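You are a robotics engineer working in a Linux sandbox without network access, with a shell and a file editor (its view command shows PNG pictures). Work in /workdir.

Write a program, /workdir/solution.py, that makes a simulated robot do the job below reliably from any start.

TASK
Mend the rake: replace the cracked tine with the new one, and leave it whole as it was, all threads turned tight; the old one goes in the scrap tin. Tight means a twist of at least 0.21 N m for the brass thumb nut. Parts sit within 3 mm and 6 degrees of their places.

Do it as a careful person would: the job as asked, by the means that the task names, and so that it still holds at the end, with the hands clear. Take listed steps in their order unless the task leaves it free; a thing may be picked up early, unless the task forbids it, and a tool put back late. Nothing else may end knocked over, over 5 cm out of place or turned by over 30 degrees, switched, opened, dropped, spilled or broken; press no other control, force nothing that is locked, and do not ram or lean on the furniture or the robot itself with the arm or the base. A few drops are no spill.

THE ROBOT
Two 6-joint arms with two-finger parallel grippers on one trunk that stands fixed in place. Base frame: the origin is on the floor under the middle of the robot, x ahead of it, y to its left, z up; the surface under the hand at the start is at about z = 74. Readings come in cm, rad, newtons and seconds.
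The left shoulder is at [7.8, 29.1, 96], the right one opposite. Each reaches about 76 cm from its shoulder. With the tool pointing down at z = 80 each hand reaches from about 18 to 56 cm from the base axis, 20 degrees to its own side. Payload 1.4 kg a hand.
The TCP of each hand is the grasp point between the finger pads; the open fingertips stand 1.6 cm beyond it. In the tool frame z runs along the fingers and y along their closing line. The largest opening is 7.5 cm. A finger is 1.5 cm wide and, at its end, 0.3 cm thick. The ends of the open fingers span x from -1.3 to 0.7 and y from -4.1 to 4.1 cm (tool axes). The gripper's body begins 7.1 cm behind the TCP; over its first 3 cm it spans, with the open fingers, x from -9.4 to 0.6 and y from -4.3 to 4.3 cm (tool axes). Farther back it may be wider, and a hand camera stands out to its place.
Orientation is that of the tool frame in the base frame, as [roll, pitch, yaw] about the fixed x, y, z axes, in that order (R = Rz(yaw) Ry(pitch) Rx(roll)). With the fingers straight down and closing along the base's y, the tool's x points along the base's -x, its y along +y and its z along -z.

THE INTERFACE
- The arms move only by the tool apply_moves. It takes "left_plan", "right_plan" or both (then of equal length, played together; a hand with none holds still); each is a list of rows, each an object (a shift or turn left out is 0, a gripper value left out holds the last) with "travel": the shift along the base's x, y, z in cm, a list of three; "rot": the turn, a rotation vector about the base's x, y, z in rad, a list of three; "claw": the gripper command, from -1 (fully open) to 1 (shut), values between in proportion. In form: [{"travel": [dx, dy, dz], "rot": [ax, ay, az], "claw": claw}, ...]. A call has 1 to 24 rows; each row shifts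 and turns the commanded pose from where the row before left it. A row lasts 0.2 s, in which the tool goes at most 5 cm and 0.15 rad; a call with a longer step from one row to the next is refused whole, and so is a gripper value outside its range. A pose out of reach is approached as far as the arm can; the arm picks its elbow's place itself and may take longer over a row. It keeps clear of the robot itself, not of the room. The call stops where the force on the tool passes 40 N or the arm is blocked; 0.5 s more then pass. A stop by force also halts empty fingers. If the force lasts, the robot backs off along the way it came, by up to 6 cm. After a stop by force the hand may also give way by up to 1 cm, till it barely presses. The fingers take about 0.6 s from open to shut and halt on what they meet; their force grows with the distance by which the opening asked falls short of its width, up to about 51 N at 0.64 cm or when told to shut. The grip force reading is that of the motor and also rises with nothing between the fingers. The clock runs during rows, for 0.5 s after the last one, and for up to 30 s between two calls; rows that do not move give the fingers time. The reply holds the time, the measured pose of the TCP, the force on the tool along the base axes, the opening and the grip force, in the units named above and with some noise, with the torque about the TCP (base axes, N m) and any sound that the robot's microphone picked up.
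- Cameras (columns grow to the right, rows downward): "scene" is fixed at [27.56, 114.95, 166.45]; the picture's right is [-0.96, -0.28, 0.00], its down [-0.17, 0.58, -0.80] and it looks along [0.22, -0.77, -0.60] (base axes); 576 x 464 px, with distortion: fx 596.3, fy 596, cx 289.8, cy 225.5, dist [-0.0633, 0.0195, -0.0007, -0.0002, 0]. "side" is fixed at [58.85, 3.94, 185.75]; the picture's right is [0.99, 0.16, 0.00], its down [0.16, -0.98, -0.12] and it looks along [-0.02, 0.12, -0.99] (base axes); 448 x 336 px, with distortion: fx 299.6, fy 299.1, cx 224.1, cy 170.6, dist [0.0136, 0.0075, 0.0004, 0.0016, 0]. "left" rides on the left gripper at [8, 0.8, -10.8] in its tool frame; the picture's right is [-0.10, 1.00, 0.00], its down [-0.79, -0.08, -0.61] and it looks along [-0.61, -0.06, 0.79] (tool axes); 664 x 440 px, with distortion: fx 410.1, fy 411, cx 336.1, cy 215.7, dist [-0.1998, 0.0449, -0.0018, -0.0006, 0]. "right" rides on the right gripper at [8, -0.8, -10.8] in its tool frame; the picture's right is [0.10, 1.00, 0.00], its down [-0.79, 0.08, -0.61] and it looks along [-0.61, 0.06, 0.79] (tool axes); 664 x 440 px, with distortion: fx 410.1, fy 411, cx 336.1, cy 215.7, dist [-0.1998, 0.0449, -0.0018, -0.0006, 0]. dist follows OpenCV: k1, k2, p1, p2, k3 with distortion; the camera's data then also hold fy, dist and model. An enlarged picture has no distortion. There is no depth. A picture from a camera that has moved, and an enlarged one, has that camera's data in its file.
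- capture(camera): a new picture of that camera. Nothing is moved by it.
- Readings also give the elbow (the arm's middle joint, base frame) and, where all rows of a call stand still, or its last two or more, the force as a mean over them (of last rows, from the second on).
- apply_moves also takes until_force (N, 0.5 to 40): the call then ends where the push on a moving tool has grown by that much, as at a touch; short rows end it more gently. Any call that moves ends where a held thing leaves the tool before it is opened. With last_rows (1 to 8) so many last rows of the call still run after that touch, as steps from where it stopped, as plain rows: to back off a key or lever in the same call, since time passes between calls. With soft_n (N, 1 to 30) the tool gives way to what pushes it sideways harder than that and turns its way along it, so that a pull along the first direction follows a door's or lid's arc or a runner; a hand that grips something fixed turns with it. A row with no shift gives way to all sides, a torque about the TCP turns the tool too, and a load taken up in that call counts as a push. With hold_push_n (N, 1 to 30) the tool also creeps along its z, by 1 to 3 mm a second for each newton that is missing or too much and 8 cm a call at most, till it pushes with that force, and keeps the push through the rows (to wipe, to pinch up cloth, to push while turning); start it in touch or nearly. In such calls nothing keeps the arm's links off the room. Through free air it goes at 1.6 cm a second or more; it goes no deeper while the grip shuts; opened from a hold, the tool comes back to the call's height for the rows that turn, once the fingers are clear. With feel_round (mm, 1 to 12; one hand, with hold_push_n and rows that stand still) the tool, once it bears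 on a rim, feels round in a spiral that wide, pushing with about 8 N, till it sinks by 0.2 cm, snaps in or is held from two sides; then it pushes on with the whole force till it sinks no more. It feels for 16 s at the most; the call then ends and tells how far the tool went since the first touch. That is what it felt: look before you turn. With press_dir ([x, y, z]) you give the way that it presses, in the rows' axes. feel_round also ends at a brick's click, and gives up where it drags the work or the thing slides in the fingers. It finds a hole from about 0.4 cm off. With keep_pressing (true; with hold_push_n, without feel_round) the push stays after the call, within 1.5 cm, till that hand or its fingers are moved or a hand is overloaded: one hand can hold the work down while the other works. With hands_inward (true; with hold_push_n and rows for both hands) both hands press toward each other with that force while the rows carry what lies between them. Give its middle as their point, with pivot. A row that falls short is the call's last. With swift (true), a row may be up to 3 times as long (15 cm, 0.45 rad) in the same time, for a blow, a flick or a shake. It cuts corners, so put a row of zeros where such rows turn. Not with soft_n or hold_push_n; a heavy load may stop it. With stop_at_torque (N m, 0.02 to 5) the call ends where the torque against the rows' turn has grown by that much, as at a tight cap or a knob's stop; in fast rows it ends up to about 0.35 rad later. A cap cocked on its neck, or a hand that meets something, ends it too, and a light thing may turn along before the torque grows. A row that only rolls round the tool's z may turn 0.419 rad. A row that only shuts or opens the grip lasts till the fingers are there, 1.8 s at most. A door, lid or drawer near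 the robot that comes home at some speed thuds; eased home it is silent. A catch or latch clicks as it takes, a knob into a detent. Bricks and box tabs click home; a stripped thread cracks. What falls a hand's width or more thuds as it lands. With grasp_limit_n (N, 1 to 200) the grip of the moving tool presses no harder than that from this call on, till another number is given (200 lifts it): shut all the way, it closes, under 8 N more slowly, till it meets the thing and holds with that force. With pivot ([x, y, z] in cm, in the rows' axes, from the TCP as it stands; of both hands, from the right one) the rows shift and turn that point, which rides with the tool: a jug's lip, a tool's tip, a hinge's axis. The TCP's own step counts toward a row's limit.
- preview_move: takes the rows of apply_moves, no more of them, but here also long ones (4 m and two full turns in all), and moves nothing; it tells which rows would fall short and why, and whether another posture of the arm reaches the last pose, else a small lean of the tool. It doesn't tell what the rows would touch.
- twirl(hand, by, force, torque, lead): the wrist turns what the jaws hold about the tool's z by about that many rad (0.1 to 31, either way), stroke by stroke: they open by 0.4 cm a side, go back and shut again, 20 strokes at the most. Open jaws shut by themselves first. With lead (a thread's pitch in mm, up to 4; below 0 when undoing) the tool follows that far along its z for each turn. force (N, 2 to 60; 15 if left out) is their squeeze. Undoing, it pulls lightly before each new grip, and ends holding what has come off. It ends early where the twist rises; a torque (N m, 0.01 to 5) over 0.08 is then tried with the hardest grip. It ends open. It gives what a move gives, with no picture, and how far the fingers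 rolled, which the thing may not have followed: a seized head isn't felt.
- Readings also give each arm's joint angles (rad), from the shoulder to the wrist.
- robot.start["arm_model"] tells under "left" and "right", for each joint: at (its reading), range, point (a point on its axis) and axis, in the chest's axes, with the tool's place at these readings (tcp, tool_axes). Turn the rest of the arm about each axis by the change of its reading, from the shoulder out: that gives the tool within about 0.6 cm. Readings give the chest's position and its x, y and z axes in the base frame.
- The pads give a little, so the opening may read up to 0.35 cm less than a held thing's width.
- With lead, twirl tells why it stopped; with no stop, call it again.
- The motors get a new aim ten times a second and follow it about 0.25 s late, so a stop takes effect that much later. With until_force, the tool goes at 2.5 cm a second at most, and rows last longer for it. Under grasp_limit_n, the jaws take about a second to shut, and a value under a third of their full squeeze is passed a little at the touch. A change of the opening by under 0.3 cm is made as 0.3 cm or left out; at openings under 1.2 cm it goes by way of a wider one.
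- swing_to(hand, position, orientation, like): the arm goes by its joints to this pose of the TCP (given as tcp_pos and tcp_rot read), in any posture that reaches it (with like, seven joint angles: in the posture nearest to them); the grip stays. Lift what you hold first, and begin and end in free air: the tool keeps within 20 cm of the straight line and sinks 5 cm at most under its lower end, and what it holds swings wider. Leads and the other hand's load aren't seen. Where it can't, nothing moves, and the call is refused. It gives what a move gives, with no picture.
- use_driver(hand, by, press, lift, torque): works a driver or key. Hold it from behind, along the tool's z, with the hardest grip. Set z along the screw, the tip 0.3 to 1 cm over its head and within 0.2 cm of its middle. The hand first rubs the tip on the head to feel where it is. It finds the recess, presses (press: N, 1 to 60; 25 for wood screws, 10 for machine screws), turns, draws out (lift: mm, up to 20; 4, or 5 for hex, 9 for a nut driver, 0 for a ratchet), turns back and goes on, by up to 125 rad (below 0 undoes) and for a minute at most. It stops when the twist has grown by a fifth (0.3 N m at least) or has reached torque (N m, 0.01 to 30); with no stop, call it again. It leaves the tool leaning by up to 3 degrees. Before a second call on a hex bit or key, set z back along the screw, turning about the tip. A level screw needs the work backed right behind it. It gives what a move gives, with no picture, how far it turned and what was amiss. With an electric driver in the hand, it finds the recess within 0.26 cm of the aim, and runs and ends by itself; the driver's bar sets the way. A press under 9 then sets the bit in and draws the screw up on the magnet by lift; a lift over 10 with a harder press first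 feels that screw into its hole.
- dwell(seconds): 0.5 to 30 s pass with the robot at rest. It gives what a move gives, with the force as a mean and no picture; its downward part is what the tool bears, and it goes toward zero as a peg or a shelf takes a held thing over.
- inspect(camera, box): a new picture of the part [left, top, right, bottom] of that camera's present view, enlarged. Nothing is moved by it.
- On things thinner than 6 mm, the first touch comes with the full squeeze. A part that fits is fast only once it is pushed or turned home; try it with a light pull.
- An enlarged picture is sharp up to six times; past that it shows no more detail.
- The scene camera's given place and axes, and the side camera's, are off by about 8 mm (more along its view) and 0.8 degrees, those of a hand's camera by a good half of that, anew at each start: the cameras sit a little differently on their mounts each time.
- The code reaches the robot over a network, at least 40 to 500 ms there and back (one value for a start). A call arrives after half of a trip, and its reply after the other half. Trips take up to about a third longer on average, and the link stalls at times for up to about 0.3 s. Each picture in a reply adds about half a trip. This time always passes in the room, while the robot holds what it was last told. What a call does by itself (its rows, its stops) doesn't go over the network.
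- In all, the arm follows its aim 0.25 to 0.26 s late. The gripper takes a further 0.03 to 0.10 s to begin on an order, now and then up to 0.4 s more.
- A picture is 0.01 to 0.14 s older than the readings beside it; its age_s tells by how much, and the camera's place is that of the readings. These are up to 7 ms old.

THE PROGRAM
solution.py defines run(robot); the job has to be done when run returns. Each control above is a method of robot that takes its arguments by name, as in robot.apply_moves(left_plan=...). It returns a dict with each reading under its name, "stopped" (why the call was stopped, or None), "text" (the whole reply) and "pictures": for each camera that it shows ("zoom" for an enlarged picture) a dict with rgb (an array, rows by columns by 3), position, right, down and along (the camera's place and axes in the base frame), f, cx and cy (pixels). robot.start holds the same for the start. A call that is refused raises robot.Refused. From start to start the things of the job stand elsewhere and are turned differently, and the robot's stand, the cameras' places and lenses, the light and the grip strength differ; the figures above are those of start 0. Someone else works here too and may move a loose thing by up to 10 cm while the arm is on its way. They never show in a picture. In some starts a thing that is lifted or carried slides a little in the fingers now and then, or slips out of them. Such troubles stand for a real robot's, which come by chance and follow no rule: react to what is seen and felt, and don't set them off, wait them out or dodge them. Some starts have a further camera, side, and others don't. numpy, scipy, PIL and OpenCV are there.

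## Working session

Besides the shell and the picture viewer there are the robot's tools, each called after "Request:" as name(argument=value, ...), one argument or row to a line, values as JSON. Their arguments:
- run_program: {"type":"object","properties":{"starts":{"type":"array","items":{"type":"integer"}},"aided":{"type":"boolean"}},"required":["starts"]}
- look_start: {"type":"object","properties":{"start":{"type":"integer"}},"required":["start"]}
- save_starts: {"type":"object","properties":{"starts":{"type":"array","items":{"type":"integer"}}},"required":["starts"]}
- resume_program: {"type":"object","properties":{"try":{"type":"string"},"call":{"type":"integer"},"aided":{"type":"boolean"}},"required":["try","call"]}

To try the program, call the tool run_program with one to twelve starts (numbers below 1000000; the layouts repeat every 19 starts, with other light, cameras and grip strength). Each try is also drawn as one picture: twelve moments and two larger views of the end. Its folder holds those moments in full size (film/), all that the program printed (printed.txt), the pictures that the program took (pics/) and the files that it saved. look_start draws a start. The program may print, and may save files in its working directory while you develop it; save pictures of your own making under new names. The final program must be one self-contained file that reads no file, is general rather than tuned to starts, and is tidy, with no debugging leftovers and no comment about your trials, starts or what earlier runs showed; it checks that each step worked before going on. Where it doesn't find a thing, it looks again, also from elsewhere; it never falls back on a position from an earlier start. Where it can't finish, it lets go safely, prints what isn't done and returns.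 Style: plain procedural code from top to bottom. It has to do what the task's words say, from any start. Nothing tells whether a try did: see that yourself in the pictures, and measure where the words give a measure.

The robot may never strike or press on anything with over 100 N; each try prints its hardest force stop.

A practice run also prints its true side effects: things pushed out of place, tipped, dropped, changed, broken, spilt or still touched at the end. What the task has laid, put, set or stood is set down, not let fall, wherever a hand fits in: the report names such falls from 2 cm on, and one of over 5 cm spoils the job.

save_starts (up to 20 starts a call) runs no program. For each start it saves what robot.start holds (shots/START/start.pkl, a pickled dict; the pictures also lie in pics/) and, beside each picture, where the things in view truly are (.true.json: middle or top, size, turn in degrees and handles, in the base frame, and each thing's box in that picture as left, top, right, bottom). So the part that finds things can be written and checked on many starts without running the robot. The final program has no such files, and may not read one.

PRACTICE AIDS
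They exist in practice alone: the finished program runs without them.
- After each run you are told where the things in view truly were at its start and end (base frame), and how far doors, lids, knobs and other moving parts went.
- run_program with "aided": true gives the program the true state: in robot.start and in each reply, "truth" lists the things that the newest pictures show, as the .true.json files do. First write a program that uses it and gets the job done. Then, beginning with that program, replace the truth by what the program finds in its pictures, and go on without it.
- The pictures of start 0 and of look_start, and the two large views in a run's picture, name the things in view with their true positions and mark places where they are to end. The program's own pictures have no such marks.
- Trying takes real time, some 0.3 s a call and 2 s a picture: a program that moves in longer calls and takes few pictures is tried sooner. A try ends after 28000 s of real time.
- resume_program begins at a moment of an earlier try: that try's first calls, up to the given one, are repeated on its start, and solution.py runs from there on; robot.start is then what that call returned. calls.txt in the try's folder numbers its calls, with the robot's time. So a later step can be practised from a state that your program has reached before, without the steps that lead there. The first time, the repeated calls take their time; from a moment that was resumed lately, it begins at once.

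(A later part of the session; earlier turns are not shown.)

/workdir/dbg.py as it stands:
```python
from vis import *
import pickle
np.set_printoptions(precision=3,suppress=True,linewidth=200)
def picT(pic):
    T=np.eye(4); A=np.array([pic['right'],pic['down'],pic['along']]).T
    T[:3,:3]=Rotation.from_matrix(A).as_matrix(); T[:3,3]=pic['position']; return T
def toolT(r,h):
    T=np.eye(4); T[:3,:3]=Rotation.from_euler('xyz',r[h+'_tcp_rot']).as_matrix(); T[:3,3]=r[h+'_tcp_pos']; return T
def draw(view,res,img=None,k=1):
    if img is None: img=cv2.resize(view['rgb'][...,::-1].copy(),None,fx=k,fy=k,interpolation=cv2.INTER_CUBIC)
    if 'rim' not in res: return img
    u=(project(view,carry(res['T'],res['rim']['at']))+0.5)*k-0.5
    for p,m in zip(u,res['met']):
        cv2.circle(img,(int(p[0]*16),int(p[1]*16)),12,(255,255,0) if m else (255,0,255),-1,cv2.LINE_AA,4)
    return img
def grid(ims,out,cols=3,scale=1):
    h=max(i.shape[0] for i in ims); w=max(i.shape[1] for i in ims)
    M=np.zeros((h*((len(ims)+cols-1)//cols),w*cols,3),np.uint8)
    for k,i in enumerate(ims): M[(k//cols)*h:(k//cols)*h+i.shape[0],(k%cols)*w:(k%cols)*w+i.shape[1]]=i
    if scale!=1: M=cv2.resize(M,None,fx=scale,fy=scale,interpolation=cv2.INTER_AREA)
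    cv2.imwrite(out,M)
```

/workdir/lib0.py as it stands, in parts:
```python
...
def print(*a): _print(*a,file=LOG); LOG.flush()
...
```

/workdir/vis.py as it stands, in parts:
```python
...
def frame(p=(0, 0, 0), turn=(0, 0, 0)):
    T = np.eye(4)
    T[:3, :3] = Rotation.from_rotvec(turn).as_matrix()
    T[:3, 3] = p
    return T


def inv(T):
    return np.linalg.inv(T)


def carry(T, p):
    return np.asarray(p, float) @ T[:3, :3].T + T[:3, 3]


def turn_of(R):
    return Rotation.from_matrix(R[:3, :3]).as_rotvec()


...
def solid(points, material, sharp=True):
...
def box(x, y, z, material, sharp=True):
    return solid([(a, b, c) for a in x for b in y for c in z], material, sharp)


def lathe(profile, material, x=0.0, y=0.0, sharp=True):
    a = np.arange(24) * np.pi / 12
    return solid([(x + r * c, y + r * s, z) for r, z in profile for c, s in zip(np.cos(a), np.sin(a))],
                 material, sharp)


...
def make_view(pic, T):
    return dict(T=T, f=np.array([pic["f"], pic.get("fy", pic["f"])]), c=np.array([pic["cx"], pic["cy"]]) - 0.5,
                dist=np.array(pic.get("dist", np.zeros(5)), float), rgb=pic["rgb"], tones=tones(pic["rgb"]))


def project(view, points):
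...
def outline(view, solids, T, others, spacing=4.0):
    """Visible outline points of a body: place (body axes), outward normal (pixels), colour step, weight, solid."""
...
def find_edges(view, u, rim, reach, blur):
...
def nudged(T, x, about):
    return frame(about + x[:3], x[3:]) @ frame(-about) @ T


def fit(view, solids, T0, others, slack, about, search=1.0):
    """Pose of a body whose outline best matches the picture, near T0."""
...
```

View /workdir/v/a.png

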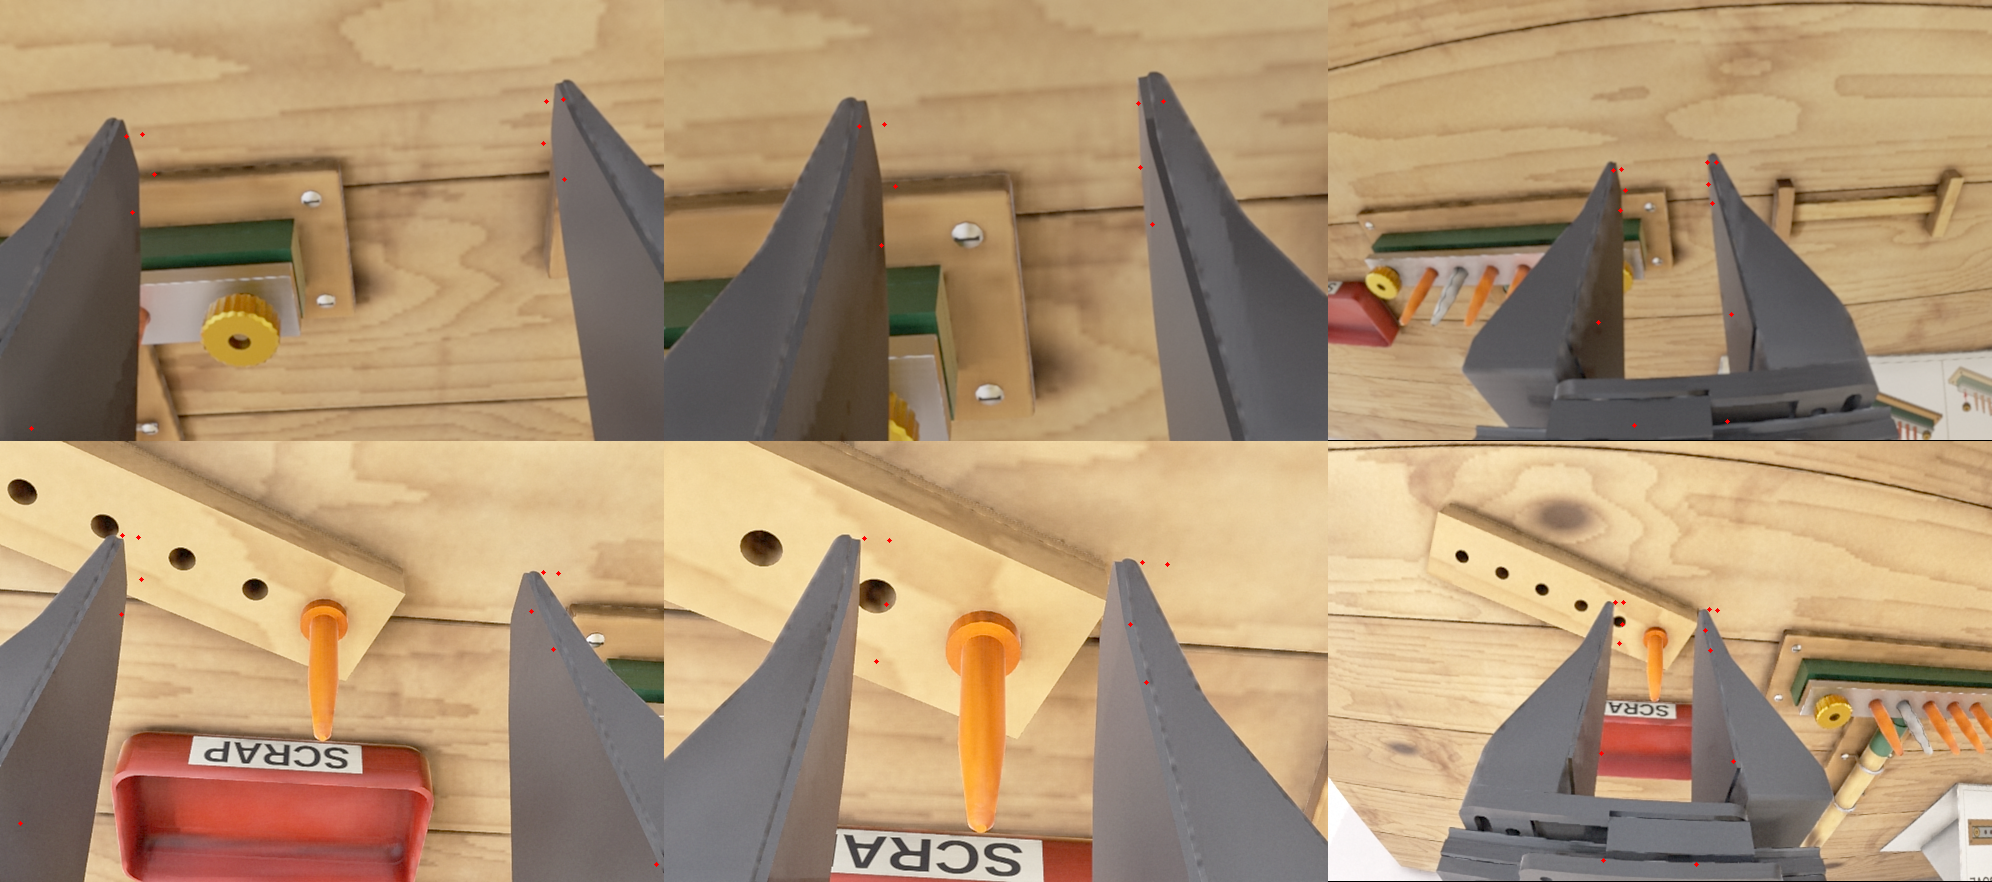

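```bash
cd /workdir; cat > bundle.py <<'EOF'
from dbg import *
def bind(S,rim):
    """vertex indices + fraction of each outline sample"""
    out=np.zeros((len(rim['at']),3))
    for n in np.unique(rim['part']):
        s=S[n]; k=np.flatnonzero(rim['part']==n); a,b=s['ends'][:,0],s['ends'][:,1]
        d=rim['at'][k][:,None]-a; t=np.clip((d*(b-a)).sum(2)/((b-a)**2).sum(1),0,1)
        e=np.linalg.norm(d-t[...,None]*(b-a),axis=2).argmin(1)
        off=sum(len(x['points']) for x in S[:n])
        ia=np.linalg.norm(a[e][:,None]-s['points'],axis=2).argmin(1); ib=np.linalg.norm(b[e][:,None]-s['points'],axis=2).argmin(1)
        out[k]=np.c_[ia+off,ib+off,t[np.arange(len(k)),e]]
    return out
def bundle(P,sig,groups,iters=5,reach=0.1,verbose=True):
    """groups: list of dict(T, T0, slack, about, shots=[(view, model_fn, others)]) sharing a body pose"""
    keys=list(sig); P=dict(P); P0=dict(P)
    for it in range(iters):
        cache={}
        def model(fn):
            if fn not in cache:
                S=fn(P); V=np.vstack([s['points'] for s in S])
                dV=[(np.vstack([s['points'] for s in fn({**P,k:P[k]+1e-3})])-V)/1e-3 for k in keys]
                cache[fn]=S,np.array(dV)
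            return cache[fn]
        H=np.diag([1/sig[k]**2 for k in keys]); g=np.array([(P0[k]-P[k])/sig[k]**2 for k in keys]); keep=[]; rms=[]
        for G in groups:
            Hp=np.diag(1/np.square(G['slack'])); D=G['T']@inv(G['T0']); x=np.r_[carry(D,G['about'])-G['about'],turn_of(D)]
            gp=-Hp@x; B=np.zeros((6,len(keys)))
            for view,fn,others in G['shots']:
                S,dV=model(fn); rim=outline(view,S,G['T'],others)
                if len(rim['at'])<10: continue
                X=carry(G['T'],rim['at']); u=project(view,X)
                scale=view['f'][0]/np.median(np.linalg.norm(X-view['T'][:3,3],axis=1))
                rc=max(4,int(scale*reach*(1.6 if it<iters/2 else 1)))
                off,tr=find_edges(view,u,rim,rc,1.0)
                Jx=np.stack([((project(view,X+1e-3*e)-u)*rim['normal']).sum(1)/1e-3 for e in np.eye(3)],1)
                Jp=np.c_[Jx,np.cross(X-G['about']-x[:3],Jx)]
                bd=bind(S,rim); ia,ib,t=bd[:,0].astype(int),bd[:,1].astype(int),bd[:,2:]
                Jk=np.einsum('knc,nc->nk',dV[:,ia]*(1-t)+dV[:,ib]*t,Jx@G['T'][:3,:3])
                tol=max(0.8,rc/(2 if it<iters/2 else 4)); w=rim['weight']*tr/(1+(off/tol)**2)/(2*tol)**2
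                Hp+=Jp.T@(Jp*w[:,None]); gp+=Jp.T@(w*off); B+=Jp.T@(Jk*w[:,None]); H+=Jk.T@(Jk*w[:,None]); g+=Jk.T@(w*off)
                rms.append(np.median(np.abs(off[tr>0.3]))/scale)
            Hi=np.linalg.inv(Hp); H-=B.T@Hi@B; g-=B.T@Hi@gp; keep.append((G,Hi,gp,B,x))
        dk=np.linalg.solve(H,g)
        for k,d in zip(keys,dk): P[k]+=d
        for G,Hi,gp,B,x in keep: G['x']=x+Hi@(gp-B@dk); G['T']=nudged(G['T0'],G['x'],G['about'])
        if verbose: print(it,'med miss cm',round(np.nanmedian(rms),4))
    sd=np.sqrt(np.diag(np.linalg.inv(H)))
    print({k:(round(float(P[k]),3),round(float(s),3)) for k,s in zip(keys,sd)})
    return P
EOF
cat > geo2.py <<'EOF'
from bundle import *
import glob,functools
ZS=[1.6,1.45,0.3,-1.2,-3.0,-4.2]
P=dict(xf0=.5,xb0=-.2,t0=.22,xf1=.62,xb1=-.35,t1=.33,xf2=.62,xb2=-1.2,t2=.6,xf3=.62,xb3=-2.2,t3=.85,xf4=.62,xb4=-3.6,t4=1.7,xf5=.62,xb5=-4.7,t5=2.3,yi=0.0,ys=0.0,tb=0.5)
def hand(P,w):
    S=[]
    for s in(-1,1):
        sec=[]
        for k,z in enumerate(ZS):
            yi=P['yi']+P['ys']*(1.6-z); t=P['t%d'%k]
            sec.append([(P['xf%d'%k],s*(w/2+yi),z),(P['xf%d'%k],s*(w/2+t),z),(P['xb%d'%k],s*(w/2+yi),z),(P['xb%d'%k],s*(w/2+min(t,P['tb'])),z)])
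        S+=[solid(sec[0]+sec[1]+sec[2],'finger')]+[solid(sec[k]+sec[k+1],'finger') for k in (2,3,4)]
    S.append(box((-9,0.7),(-4.5,4.5),(-9,-4.1),'finger',False))
    return S
fns={}
def fn(w):
    w=round(w,2)
    if w not in fns: fns[w]=lambda P:hand(P,w)
    return fns[w]
groups=[]
for d in sorted(glob.glob('runs/005_*')):
    L=pickle.load(open(d+'/log.pkl','rb'))
    for h in('left','right'):
        E=[e for e in L if e['hand']==h and e['tag'] in('f75','f30','ffull')]
        shots=[(make_view(e['pic'],inv(toolT(e['r'],h))@picT(e['pic'])),fn(e['r'][h+'_grip_width']),[]) for e in E]
        for s in shots: s[0]['T']=shots[0][0]['T']
        c=shots[0][0]['T'][:3,3]
        sl=[.3,.3,.3,.006,.006,.006]
        res=fit(shots[0][0],shots[0][1](P),np.eye(4),[],sl,c,0.8)
        groups.append(dict(T=res['T'],T0=np.eye(4),slack=sl,about=c,shots=shots))
for s in range(19):
    st=pickle.load(open(f'shots/{s}/start.pkl','rb'))
    for h in('left','right'):
        if s in(0,3,5,9,11,14): continue
        v=make_view(st['pictures'][h],inv(toolT(st,h))@picT(st['pictures'][h])); c=v['T'][:3,3]
        res=fit(v,hand(P,7.5),np.eye(4),[],sl,c,0.8)
        groups.append(dict(T=res['T'],T0=np.eye(4),slack=sl,about=c,shots=[(v,fn(7.5),[])]))
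sig={k:0.3 for k in P}; sig.update(tb=0.01,ys=0.02,xf1=0.05,xf2=0.05,xf3=.05,xf4=.05,xf5=.05,xf0=.05)
P=bundle(P,sig,groups,10,0.08)
X=np.array([G['x'] for G in groups]); print(X.mean(0),X.std(0)); print(X[:12])
ims=[]
for G in groups[4:6]:
    for v,f,o in G['shots']:
        ims.append(draw(v,fit(v,f(P),G['T'],[],[1e-4]*6,G['about'],0)))
grid(ims,'v/a.png',3,0.8)
pickle.dump(P,open('handP.pkl','wb'))
EOF
time python3 geo2.py
```

```text
0 med miss cm 0.0237
1 med miss cm 0.0142
2 med miss cm 0.0106
3 med miss cm 0.0101
4 med miss cm 0.01
5 med miss cm 0.0101
6 med miss cm 0.0093
7 med miss cm 0.0091
8 med miss cm 0.0089
9 med miss cm 0.0086
{'xf0': (0.563, 0.048), 'xb0': (0.241, 0.048), 't0': (0.22, 0.3), 'xf1': (0.542, 0.022), 'xb1': (-0.582, 0.028), 't1': (0.29, 0.005), 'xf2': (0.601, 0.022), 'xb2': (-1.483, 0.025), 't2': (0.467, 0.006), 'xf3': (0.552, 0.022), 'xb3': (-2.344, 0.028), 't3': (0.757, 0.006), 'xf4': (0.665, 0.023), 'xb4': (-3.528, 0.272), 't4': (1.397, 0.012), 'xf5': (0.604, 0.032), 'xb5': (-4.7, 0.3), 't5': (1.964, 0.031), 'yi': (0.033, 0.002), 'ys': (-0.024, 0.001), 'tb': (0.5, 0.01)}
[-0.075 -0.015  0.116  0.001  0.    -0.001] [0.378 0.291 0.365 0.004 0.003 0.003]
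[[-0.114 -0.305  0.551 -0.006  0.003 -0.003]
 [-0.709 -0.037  0.792  0.005 -0.002 -0.002]
 [ 0.265 -0.09  -0.602 -0.002  0.     0.001]
 [-0.472 -0.13   0.303 -0.007 -0.008 -0.001]
 [ 0.525  0.292 -0.093  0.004  0.005 -0.003]
 [-0.236  0.234  0.815  0.005 -0.004 -0.004]
 [ 0.148  0.398 -0.007  0.003  0.004 -0.005]
 [-0.053  0.481  0.172 -0.    -0.004  0.   ]
 [ 0.657 -0.063 -0.467 -0.     0.008 -0.001]
 [-0.037 -0.186  0.359  0.009 -0.002  0.003]
 [-0.501 -0.256 -0.308  0.005  0.001  0.007]
 [-0.701 -0.533  0.01   0.005  0.001 -0.008]]
real	0m12.123s
user	0m12.470s
sys	0m0.747s
```

View /workdir/v/a.png

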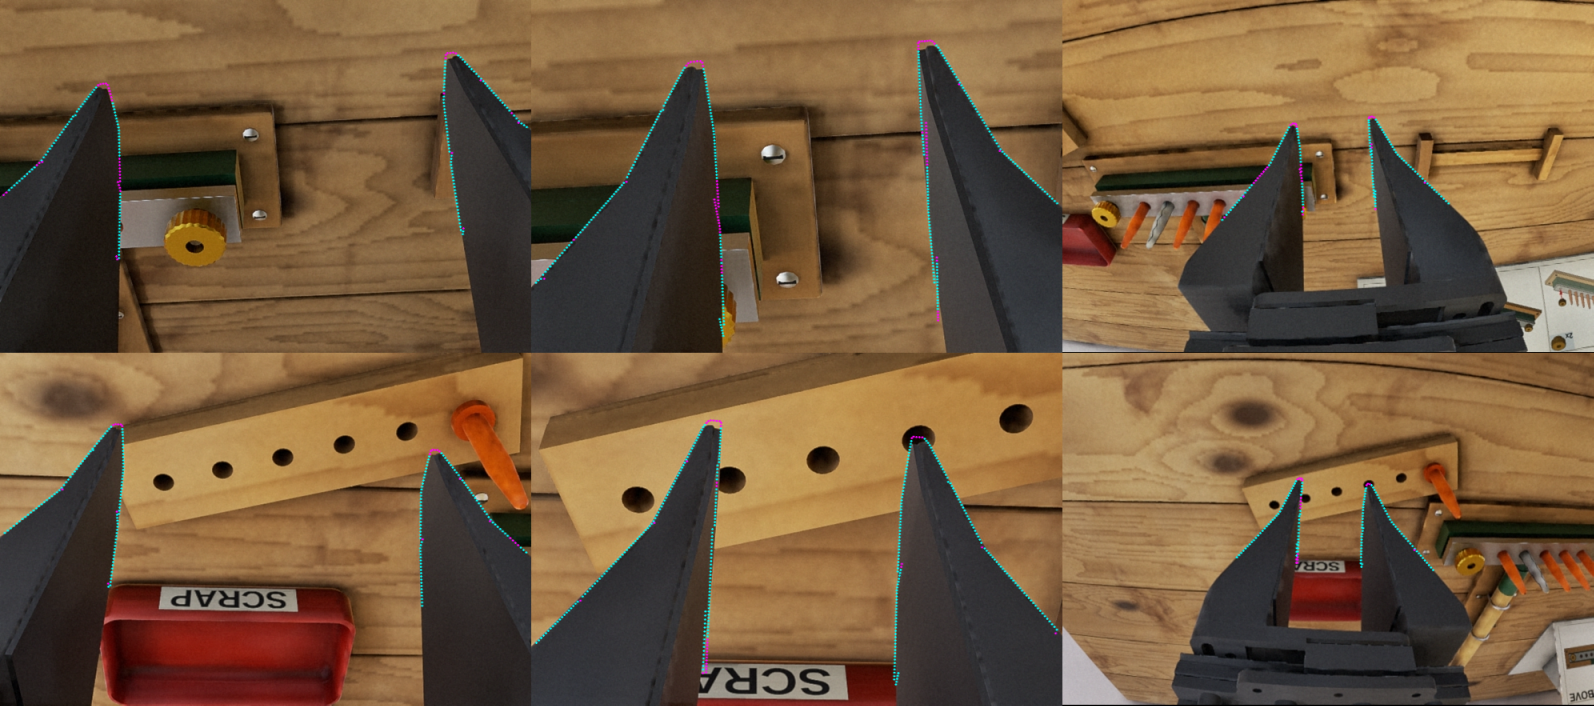

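```bash
cd /workdir; cat > geo2.py <<'EOF'
from bundle import *
import glob
P=dict(z0=1.6,z1=1.45,z2=0.0,z3=-1.2,z4=-3.0,z5=-4.2,xf0=.45,xb0=-.25,t0=.22,xf1=.6,xb1=-.5,t1=.30,xf2=.6,xb2=-1.8,t2=.5,xf3=.6,xb3=-3,t3=.78,xf4=.62,xb4=-4.8,t4=1.4,xf5=.62,xb5=-6.2,t5=2.0,yi=0.0,ys=0.0,tb=0.4)
def hand(P,w):
    S=[]
    for s in(-1,1):
        sec=[]
        for k in range(6):
            z=P['z%d'%k]; yi=P['yi']+P['ys']*(1.6-z); t=P['t%d'%k]
            sec.append([(P['xf%d'%k],s*(w/2+yi),z),(P['xf%d'%k],s*(w/2+t),z),(P['xb%d'%k],s*(w/2+yi),z),(P['xb%d'%k],s*(w/2+min(t,P['tb'])),z)])
        S+=[solid(sec[0]+sec[1]+sec[2],'finger')]+[solid(sec[k]+sec[k+1],'finger') for k in (2,3,4)]
    S.append(box((-9,0.7),(-4.5,4.5),(-9,-4.1),'finger',False))
    return S
fns={}
def fn(w):
    w=round(w,2)
    if w not in fns: fns[w]=lambda P:hand(P,w)
    return fns[w]
groups=[]
for d in sorted(glob.glob('runs/005_*')):
    L=pickle.load(open(d+'/log.pkl','rb'))
    for h in('left','right'):
        E=[e for e in L if e['hand']==h and e['tag'] in('f75','f30')]
        shots=[(make_view(e['pic'],inv(toolT(e['r'],h))@picT(e['pic'])),fn(e['r'][h+'_grip_width']),[]) for e in E]
        for s in shots: s[0]['T']=shots[0][0]['T']
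        c=shots[0][0]['T'][:3,3]
        sl=[.35,.35,.35,.005,.005,.005]
        res=fit(shots[0][0],shots[0][1](P),np.eye(4),[],sl,c,0.8)
        groups.append(dict(T=res['T'],T0=np.eye(4),slack=sl,about=c,shots=shots))
for s in range(19):
    st=pickle.load(open(f'shots/{s}/start.pkl','rb'))
    for h in('left','right'):
        if s in(0,3,5,9,11,14): continue
        v=make_view(st['pictures'][h],inv(toolT(st,h))@picT(st['pictures'][h])); c=v['T'][:3,3]
        res=fit(v,hand(P,7.5),np.eye(4),[],sl,c,0.8)
        groups.append(dict(T=res['T'],T0=np.eye(4),slack=sl,about=c,shots=[(v,fn(7.5),[])]))
n0=len(groups)
L=[e for e in pickle.load(open('runs/004_start8/log.pkl','rb')) if e['tag']=='finger']
for ii in ((1,),(2,),(5,)):
    shots=[(make_view(L[i]['pic'],picT(L[i]['pic'])),fn(L[i]['r']['left_grip_width']),[(hand(P,7.5),toolT(L[i]['r'],'right'))]) for i in ii]
    T0=toolT(L[ii[0]]['r'],'left'); sl2=[1,1,1,.06,.06,.06]
    res=fit(shots[0][0],shots[0][1](P),T0,shots[0][2],sl2,T0[:3,3],2.5)
    res=fit(shots[0][0],shots[0][1](P),res['T'],shots[0][2],sl2,T0[:3,3],0.5)
    groups.append(dict(T=res['T'],T0=T0,slack=sl2,about=T0[:3,3],shots=shots))
sig={k:0.5 for k in P}; sig.update(tb=0.01,ys=0.03,xf1=0.03,xf2=0.05,xf3=.05,xf4=.05,xf5=.05,xf0=.05,z0=0.01,z1=0.03,z5=0.01,z4=0.3,z2=.3,z3=.3,t0=.05,xb0=.1)
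P=bundle(P,sig,groups,14,0.12,False)
X=np.array([G['x'] for G in groups[:n0]]); print(X.mean(0),X.std(0)); print([G['x'] for G in groups[n0:]])
ims=[]
for G in groups[4:5]+groups[7:8]+groups[n0:]:
    for v,f,o in G['shots']:
        ims.append(draw(v,fit(v,f(P),G['T'],o,[1e-4]*6,G['about'],0)))
grid(ims[:2]+ims[3:],'v/a.png',3,0.9)
pickle.dump(P,open('handP.pkl','wb'))
EOF
time python3 geo2.py
```

```text
{'z0': (1.593, 0.01), 'z1': (1.482, 0.023), 'z2': (1.109, 0.02), 'z3': (-0.942, 0.024), 'z4': (-2.107, 0.03), 'z5': (-4.2, 0.01), 'xf0': (0.419, 0.039), 'xb0': (-0.34, 0.068), 't0': (0.215, 0.05), 'xf1': (0.628, 0.02), 'xb1': (-0.603, 0.049), 't1': (0.252, 0.009), 'xf2': (0.559, 0.022), 'xb2': (-1.01, 0.027), 't2': (0.379, 0.008), 'xf3': (0.557, 0.021), 'xb3': (-2.567, 0.029), 't3': (0.733, 0.008), 'xf4': (0.617, 0.023), 'xb4': (-3.642, 0.066), 't4': (1.134, 0.01), 'xf5': (0.588, 0.031), 'xb5': (-5.39, 0.147), 't5': (2.056, 0.033), 'yi': (0.005, 0.003), 'ys': (0.002, 0.002), 'tb': (0.401, 0.01)}
[-0.085 -0.02  -0.038  0.001 -0.    -0.   ] [0.415 0.303 0.4   0.003 0.002 0.002]
[array([-0.314, -0.058,  0.86 ,  0.063, -0.047, -0.082]), array([-0.208, -0.454,  0.697,  0.125, -0.064, -0.08 ]), array([ 0.126,  1.128,  0.545,  0.038, -0.138, -0.048])]
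real	0m19.426s
user	0m20.057s
sys	0m0.705s
```

View /workdir/v/a.png

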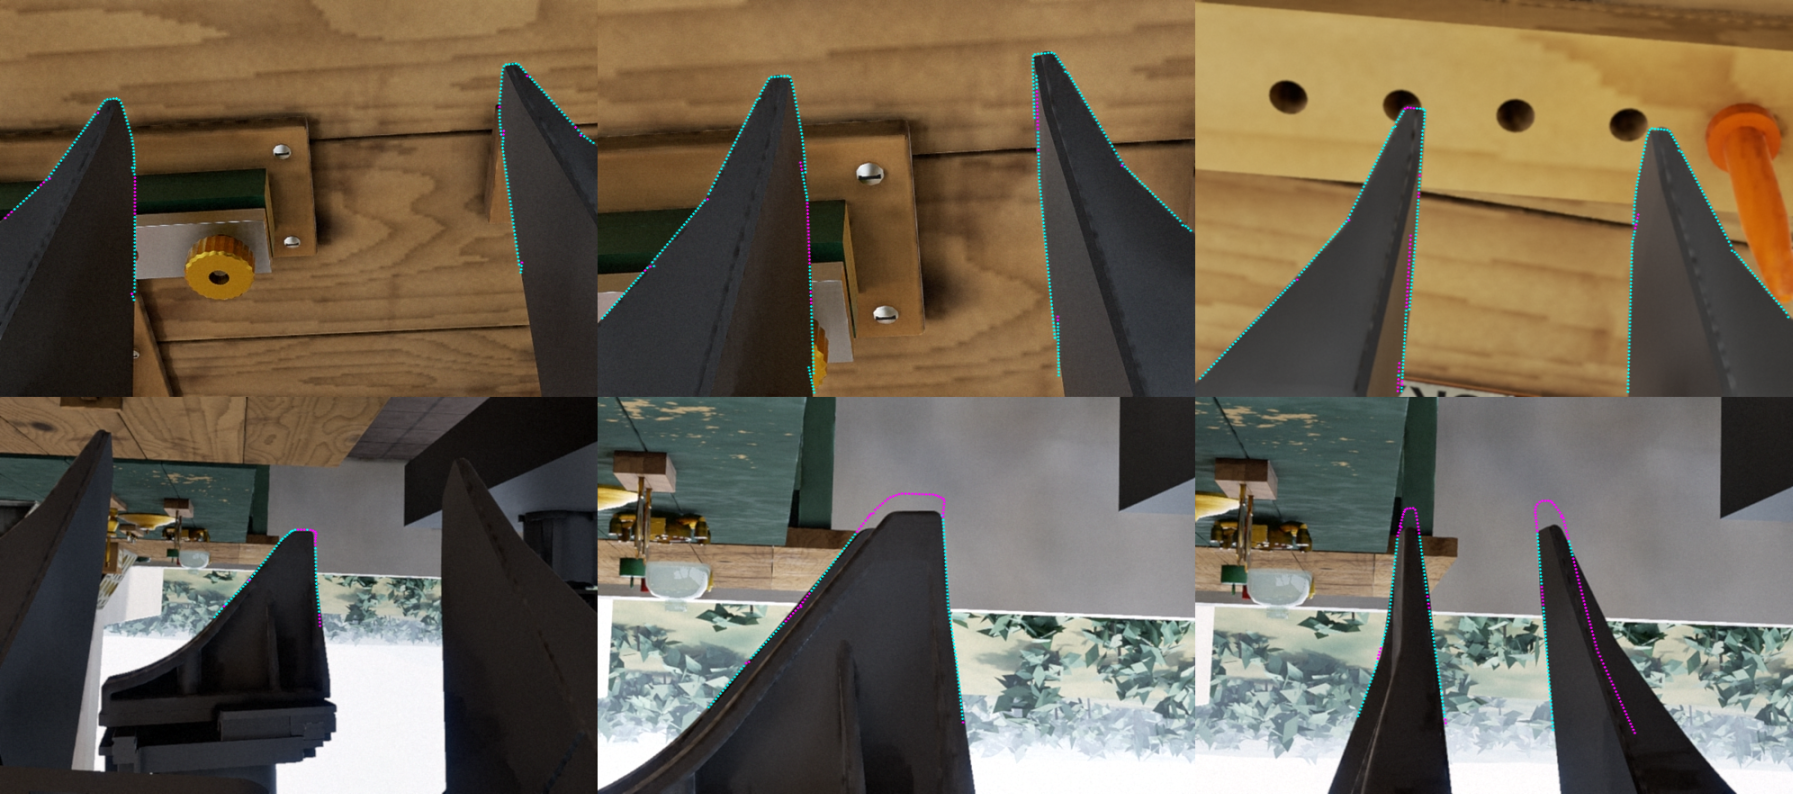

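```bash
cd /workdir; cat >> vis.py <<'EOF'


# A finger's cross-sections from its tip back: z, front x, back x, thickness.
FINGER = [(1.6, 0.42, -0.34, 0.22), (1.48, 0.63, -0.6, 0.25), (1.11, 0.57, -1.01, 0.38), (-0.94, 0.56, -2.57, 0.73),
          (-2.1, 0.61, -3.64, 1.13), (-4.2, 0.6, -5.4, 2.06)]


def gripper(width, margin=0.0, sharp=False):
    solids = []
    for side in (-1, 1):
        cuts = [[(x, side * (width / 2 + y), z + margin) for x, y in
                 [(front + margin, -margin), (front + margin, thick + margin), (back - margin, -margin),
                  (back - margin, min(thick, 0.4) + margin)]] for z, front, back, thick in FINGER]
        solids += [solid(sum(cuts[a:b], []), "finger", sharp) for a, b in ((0, 3), (2, 4), (3, 5), (4, 6))]
    return solids + [box((-9.4, 0.7 + margin), (-6.2, 6.2), (-10, -4.1 + margin), "finger", False)]
EOF
cat > geo3.py <<'EOF'
from bundle import *
import glob
P=dict(hx=1.7,hy=12.0,hz=1.0,sx=2.8,sy=12.9,sr=0.4,sz=1.0,sh=0.2,tr=0.55,tr1=0.52,tz=7.2,tr2=0.3,nr=1.48,nz=5.0,cr=0.85,hr=0.42,bx=1.6,by=12,tt=9.8,nt=6.0,bz=3.5,bt=4.3)
def rake(P):
    S=[box((-P['hx'],P['hx']),(-P['hy'],P['hy']),(P['hz'],3.0),'green'),
       box((-P['bx'],P['bx']),(-P['by'],P['by']),(P['bz'],P['bt']-.02),'any'),box((-P['bx'],P['bx']),(-P['by'],P['by']),(P['bt']-.02,P['bt']),'steel')]
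    S+=[lathe([(P['sr'],P['hz']),(P['sr'],P['hz']+.05),(P['sr']*.6,P['hz']+P['sh'])],'steel',x*P['sx'],y*P['sy']) for x in(-1,1) for y in (-1,1)]
    for k in range(-2,3): S+=[lathe([(P['tr'],4.1),(P['tr1'],P['tz']),(P['tr2'],P['tt']-.12),(P['tr2']-.12,P['tt'])],'grey' if k==-1 else 'orange',0,2.8*k,k!=-1)]
    for y in (-10,10): S+=[lathe([(P['cr'],4.3),(P['cr'],P['nz'])],'brass',0,y),lathe([(P['nr'],P['nz']),(P['nr'],P['nt']-.08),(P['nr']-.08,P['nt'])],'brass',0,y),lathe([(P['hr'],P['nt']),(P['hr'],P['nt']+.01)],'dark',0,y)]
    S+=[box((1.7,30),(-1.4,1.4),(1,3.3),'green',False)]
    return S
groups=[]; S=rake(P); G75=gripper(7.5,0.08)
for d in sorted(glob.glob('runs/005_*')):
    L=pickle.load(open(d+'/log.pkl','rb'))
    ry={'9':-5,'11':10}.get(d.split('start')[1],5); TR=frame([49.5,ry,74])
    for h in('left','right'):
        e=[e for e in L if e['hand']==h and e['tag']=='f75'][0]
        v=make_view(e['pic'],inv(toolT(e['r'],h))@picT(e['pic']))
        res=fit(v,gripper(7.5,0,True),np.eye(4),[],[.4,.4,.4,.005,.005,.005],v['T'][:3,3],1.0)
        C=inv(res['T'])@v['T']
        for e in L:
            if e['hand']!=h or e['tag'] not in('rake','rakez'): continue
            Tt=toolT(e['r'],h); v=make_view(e['pic'],Tt@C)
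            if e['tag']=='rakez': groups[-1]['shots'].append((v,rake,[(G75,Tt)])); v['T']=groups[-1]['shots'][0][0]['T']; continue
            sl=[1,1,1,.08,.08,.08]
            res=fit(v,S,TR,[(G75,Tt)],sl,Tt[:3,3],2.5)
            for k in range(2): res=fit(v,S,res['T'],[(G75,Tt)],sl,Tt[:3,3],0.5)
            groups.append(dict(T=res['T'],T0=TR,slack=sl,about=Tt[:3,3],shots=[(v,rake,[(G75,Tt)])],name=d[-7:]+h,Tt=Tt,r=e['r'],h=h,share=res['share']))
print(np.array([G['share'] for G in groups]).round(2))
sig={k:0.2 for k in P}; sig.update(bx=.01,by=.01,tt=.03,nt=.02,bz=.02,bt=.02,tz=0.5)
P=bundle(P,sig,[G for G in groups if G['share']>0.5],8,0.1,False)
out=[]
for G in groups:
    D=G['T0']@inv(G['T']); out.append(dict(name=G['name'],h=G['h'],Tt=G['Tt'],D=D,r=G['r'],share=G['share']))
pickle.dump(out,open('kerr.pkl','wb'))
for o in out[:18]+out[36:54]:
    print(o['name'],np.array(o['r'][o['h']+'_joint angles'])[[0,1,3,4,5,6]].round(2),(carry(o['D'],o['Tt'][:3,3])-o['Tt'][:3,3]).round(2),np.degrees(turn_of(o['D'])).round(1))
EOF
time python3 geo3.py
```

```text
[0.76 0.73 0.86 0.85 0.65 0.83 0.76 0.78 0.75 0.76 0.7  0.77 0.6  0.67 0.69 0.55 0.71 0.74 0.71 0.7  0.71 0.71 0.69 0.77 0.68 0.69 0.72 0.73 0.81 0.75 0.73 0.6  0.79 0.86 0.68 0.6  0.77 0.71 0.83
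 0.79 0.75 0.8  0.76 0.76 0.76 0.58 0.87 0.64 0.78 0.79 0.76 0.86 0.53 0.57 0.78 0.75 0.71 0.75 0.76 0.68 0.77 0.73 0.83 0.56 0.37 0.74 0.72 0.56 0.57 0.24 0.21 0.76 0.72 0.71 0.7  0.68 0.72 0.7
 0.72 0.68 0.8  0.77 0.87 0.8  0.84 0.91 0.87 0.63 0.94 0.78 0.77 0.73 0.7  0.81 0.71 0.73 0.74 0.75 0.72 0.82 0.57 0.84 0.84 0.76 0.6  0.84 0.78 0.83]
{'hx': (1.774, 0.006), 'hy': (12.012, 0.013), 'hz': (0.884, 0.017), 'sx': (2.854, 0.011), 'sy': (12.931, 0.014), 'sr': (0.319, 0.01), 'sz': (1.0, 0.2), 'sh': (0.402, 0.028), 'tr': (0.48, 0.002), 'tr1': (0.499, 0.002), 'tz': (6.938, 0.032), 'tr2': (0.258, 0.002), 'nr': (1.419, 0.003), 'nz': (5.075, 0.013), 'cr': (0.812, 0.013), 'hr': (0.356, 0.004), 'bx': (1.631, 0.001), 'by': (12.017, 0.005), 'tt': (9.727, 0.012), 'nt': (6.015, 0.01), 'bz': (3.519, 0.01), 'bt': (4.321, 0.01)}
_start0left [0.46 0.61 1.26 0.92 1.6  0.11] [-0.25 -0.19  0.35] [-2.  -2.6 -1.2]
_start0left [0.41 0.54 1.51 0.72 1.69 0.28] [-0.29 -0.26  0.45] [-1.5 -2.5 -1.1]
_start0left [ 0.36  0.56  1.32  0.98  1.22 -0.88] [ 0.13 -0.39  0.65] [-1.  -1.5 -0.8]
_start0left [ 0.32  0.5   1.46  0.83  1.08 -0.9 ] [ 0.04 -0.27  0.63] [-1.  -1.7 -0.7]
_start0left [ 0.38  0.45  1.54  0.72  1.17 -0.7 ] [-0.01  0.05  1.14] [-0.6 -0.6 -0.4]
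_start0left [ 0.31  0.4   1.68  0.55  1.36 -0.34] [-0.32 -0.3   0.66] [-1.1 -2.8 -1.4]
_start0left [ 0.41  0.64  1.23  1.05  1.37 -0.74] [ 0.17 -0.28  1.16] [ 0.  -0.3 -0.2]
_start0left [0.39 0.83 0.84 1.32 1.66 0.56] [-0.22 -0.47  0.27] [-1.9 -2.1 -1.1]
_start0left [0.36 0.8  1.06 1.1  1.59 0.04] [-0.27 -0.31  0.11] [-2.1 -2.9 -1.2]
_start0right [0.56 0.74 1.08 0.98 1.64 0.21] [-0.17 -0.5  -0.18] [ 0.4  1.3 -0.9]
_start0right [0.56 1.   0.62 1.36 1.71 0.73] [-0.28 -0.21 -0.05] [ 0.2  1.2 -0.9]
_start0right [0.63 1.12 0.51 1.23 1.61 0.09] [-0.17 -0.71 -0.36] [-0.1  1.3 -1. ]
_start0right [ 0.56  0.63  1.34  0.67  1.42 -0.27] [ 0.3   0.15 -0.34] [-1.   2.   0.4]
_start0right [ 0.6   0.78  1.07  0.95  1.38 -0.49] [-0.12 -0.62 -0.19] [-0.2  1.2 -1.1]
_start0right [0.56 1.17 0.29 1.48 1.57 0.12] [-0.39 -0.41 -0.21] [ 0.3  0.9 -0.7]
_start0right [ 0.62  0.85  0.92  1.08  1.53 -0.15] [ 0.12 -0.24  0.59] [-2.6  2.8 -0.9]
_start0right [0.6  1.12 0.32 1.46 1.64 0.31] [-0.39 -0.35 -0.09] [ 0.1  1.1 -0.8]
_start0right [0.55 0.7  1.15 0.96 1.63 0.15] [-0.3  -0.31 -0.28] [-0.1  1.7 -0.8]
start14left [0.46 0.59 1.36 0.85 1.61 0.11] [-0.23 -0.02  0.12] [-0.5 -1.5  1.2]
start14left [ 0.49  0.78  1.08  1.13  1.48 -0.58] [ 0.35 -0.17  1.38] [3.1 3.7 2.2]
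start14left [ 0.35  0.5   1.46  0.82  1.44 -0.32] [-0.31 -0.1  -0.  ] [-0.4 -1.1  1. ]
start14left [0.48 0.42 1.74 0.39 1.58 0.03] [-0.3  -0.01  0.24] [-0.5 -0.5  1.3]
start14left [0.46 0.73 1.18 0.95 1.66 0.29] [-0.27 -0.2   0.14] [-0.6 -1.2  1. ]
start14left [0.54 0.49 1.58 0.65 1.92 0.64] [-0.2  -0.03  0.16] [-0.7 -0.9  1.1]
start14left [ 0.36  0.57  1.39  0.81  1.22 -0.73] [-0.22  0.12  0.6 ] [0.8 0.9 1.5]
start14left [ 0.43  0.8   1.02  1.18  1.45 -0.63] [ 0.06 -0.17  0.82] [2.  1.5 1.8]
start14left [0.49 0.53 1.53 0.7  1.85 0.59] [-0.2  -0.03  0.15] [-0.6 -0.8  1.2]
start14right [0.55 0.79 1.   1.01 1.63 0.19] [ 0.32  0.29 -0.05] [1.3 0.3 0.5]
start14right [0.66 0.56 1.4  0.65 1.72 0.24] [-0.37 -0.15 -0.21] [ 1.7  0.7 -0.2]
start14right [ 0.58  1.01  0.6   1.33  1.52 -0.28] [-0.32 -0.18 -0.11] [ 1.3 -0.3 -1.5]
start14right [0.61 1.1  0.31 1.5  1.63 0.29] [-0.32  0.1  -0.09] [ 1.5  0.4 -1.2]
start14right [0.61 1.11 0.31 1.51 1.63 0.3 ] [-0.24  0.17 -0.01] [ 1.7  0.2 -1.1]
start14right [ 0.59  1.11  0.31  1.5   1.47 -0.45] [0.22 0.21 0.5 ] [ 0.1  2.5 -1.3]
start14right [0.61 0.53 1.57 0.47 1.61 0.08] [-0.2  -0.15  0.32] [ 1.8  0.7 -0.7]
start14right [0.62 1.15 0.31 1.48 1.73 0.72] [0.21 0.38 0.56] [ 2.4 -1.3  0.2]
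start14right [0.56 0.93 0.77 1.23 1.68 0.43] [-0.19  0.18 -0.02] [ 0.3  1.8 -0.5]
real	1m29.984s
user	1m40.358s
sys	0m1.557s
```

```bash
cd /workdir; cat > t1.py <<'EOF'
from dbg import *
src=open('geo3.py').read(); exec(src[src.index('P=dict'):src.index('groups=[]')])
P.update(hx=1.78,hz=.9,sx=2.85,sy=12.93,sr=.35,sh=.3,tr=.49,tr1=.5,tz=6.95,tr2=.26,nr=1.43,nz=5.07,cr=.82,hr=.37,tt=9.75)
S=rake(P); G75=gripper(7.5,0.08); K=pickle.load(open('kerr.pkl','rb'))
ims=[]
for d,h,base,idx in (('runs/005_start14','left',36,(0,1,7)),('runs/005_start0','right',9,(3,6,8))):
    L=pickle.load(open(d+'/log.pkl','rb'))
    e=[e for e in L if e['hand']==h and e['tag']=='f75'][0]
    v=make_view(e['pic'],inv(toolT(e['r'],h))@picT(e['pic']))
    res=fit(v,gripper(7.5,0,True),np.eye(4),[],[.4,.4,.4,.005,.005,.005],v['T'][:3,3],1.0); C=inv(res['T'])@v['T']
    E=[e for e in L if e['hand']==h and e['tag']=='rake']
    for i in idx:
        e=E[i]; Tt=toolT(e['r'],h); v=make_view(e['pic'],Tt@C)
        T=inv(K[base+i]['D'])@frame([49.5,5,74])
        res=fit(v,S,T,[(G75,Tt)],[1e-4]*6,Tt[:3,3],0); ims.append(draw(v,res,k=1.5)[:480,100:900]); print(res['share'])
grid(ims,'v/a.png',2)
EOF
python3 t1.py
```

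```text
0.9245486921106344
0.6445417675869717
0.7502140767206277
0.6608819221710412
0.5994608175967933
0.8967636741767381
```

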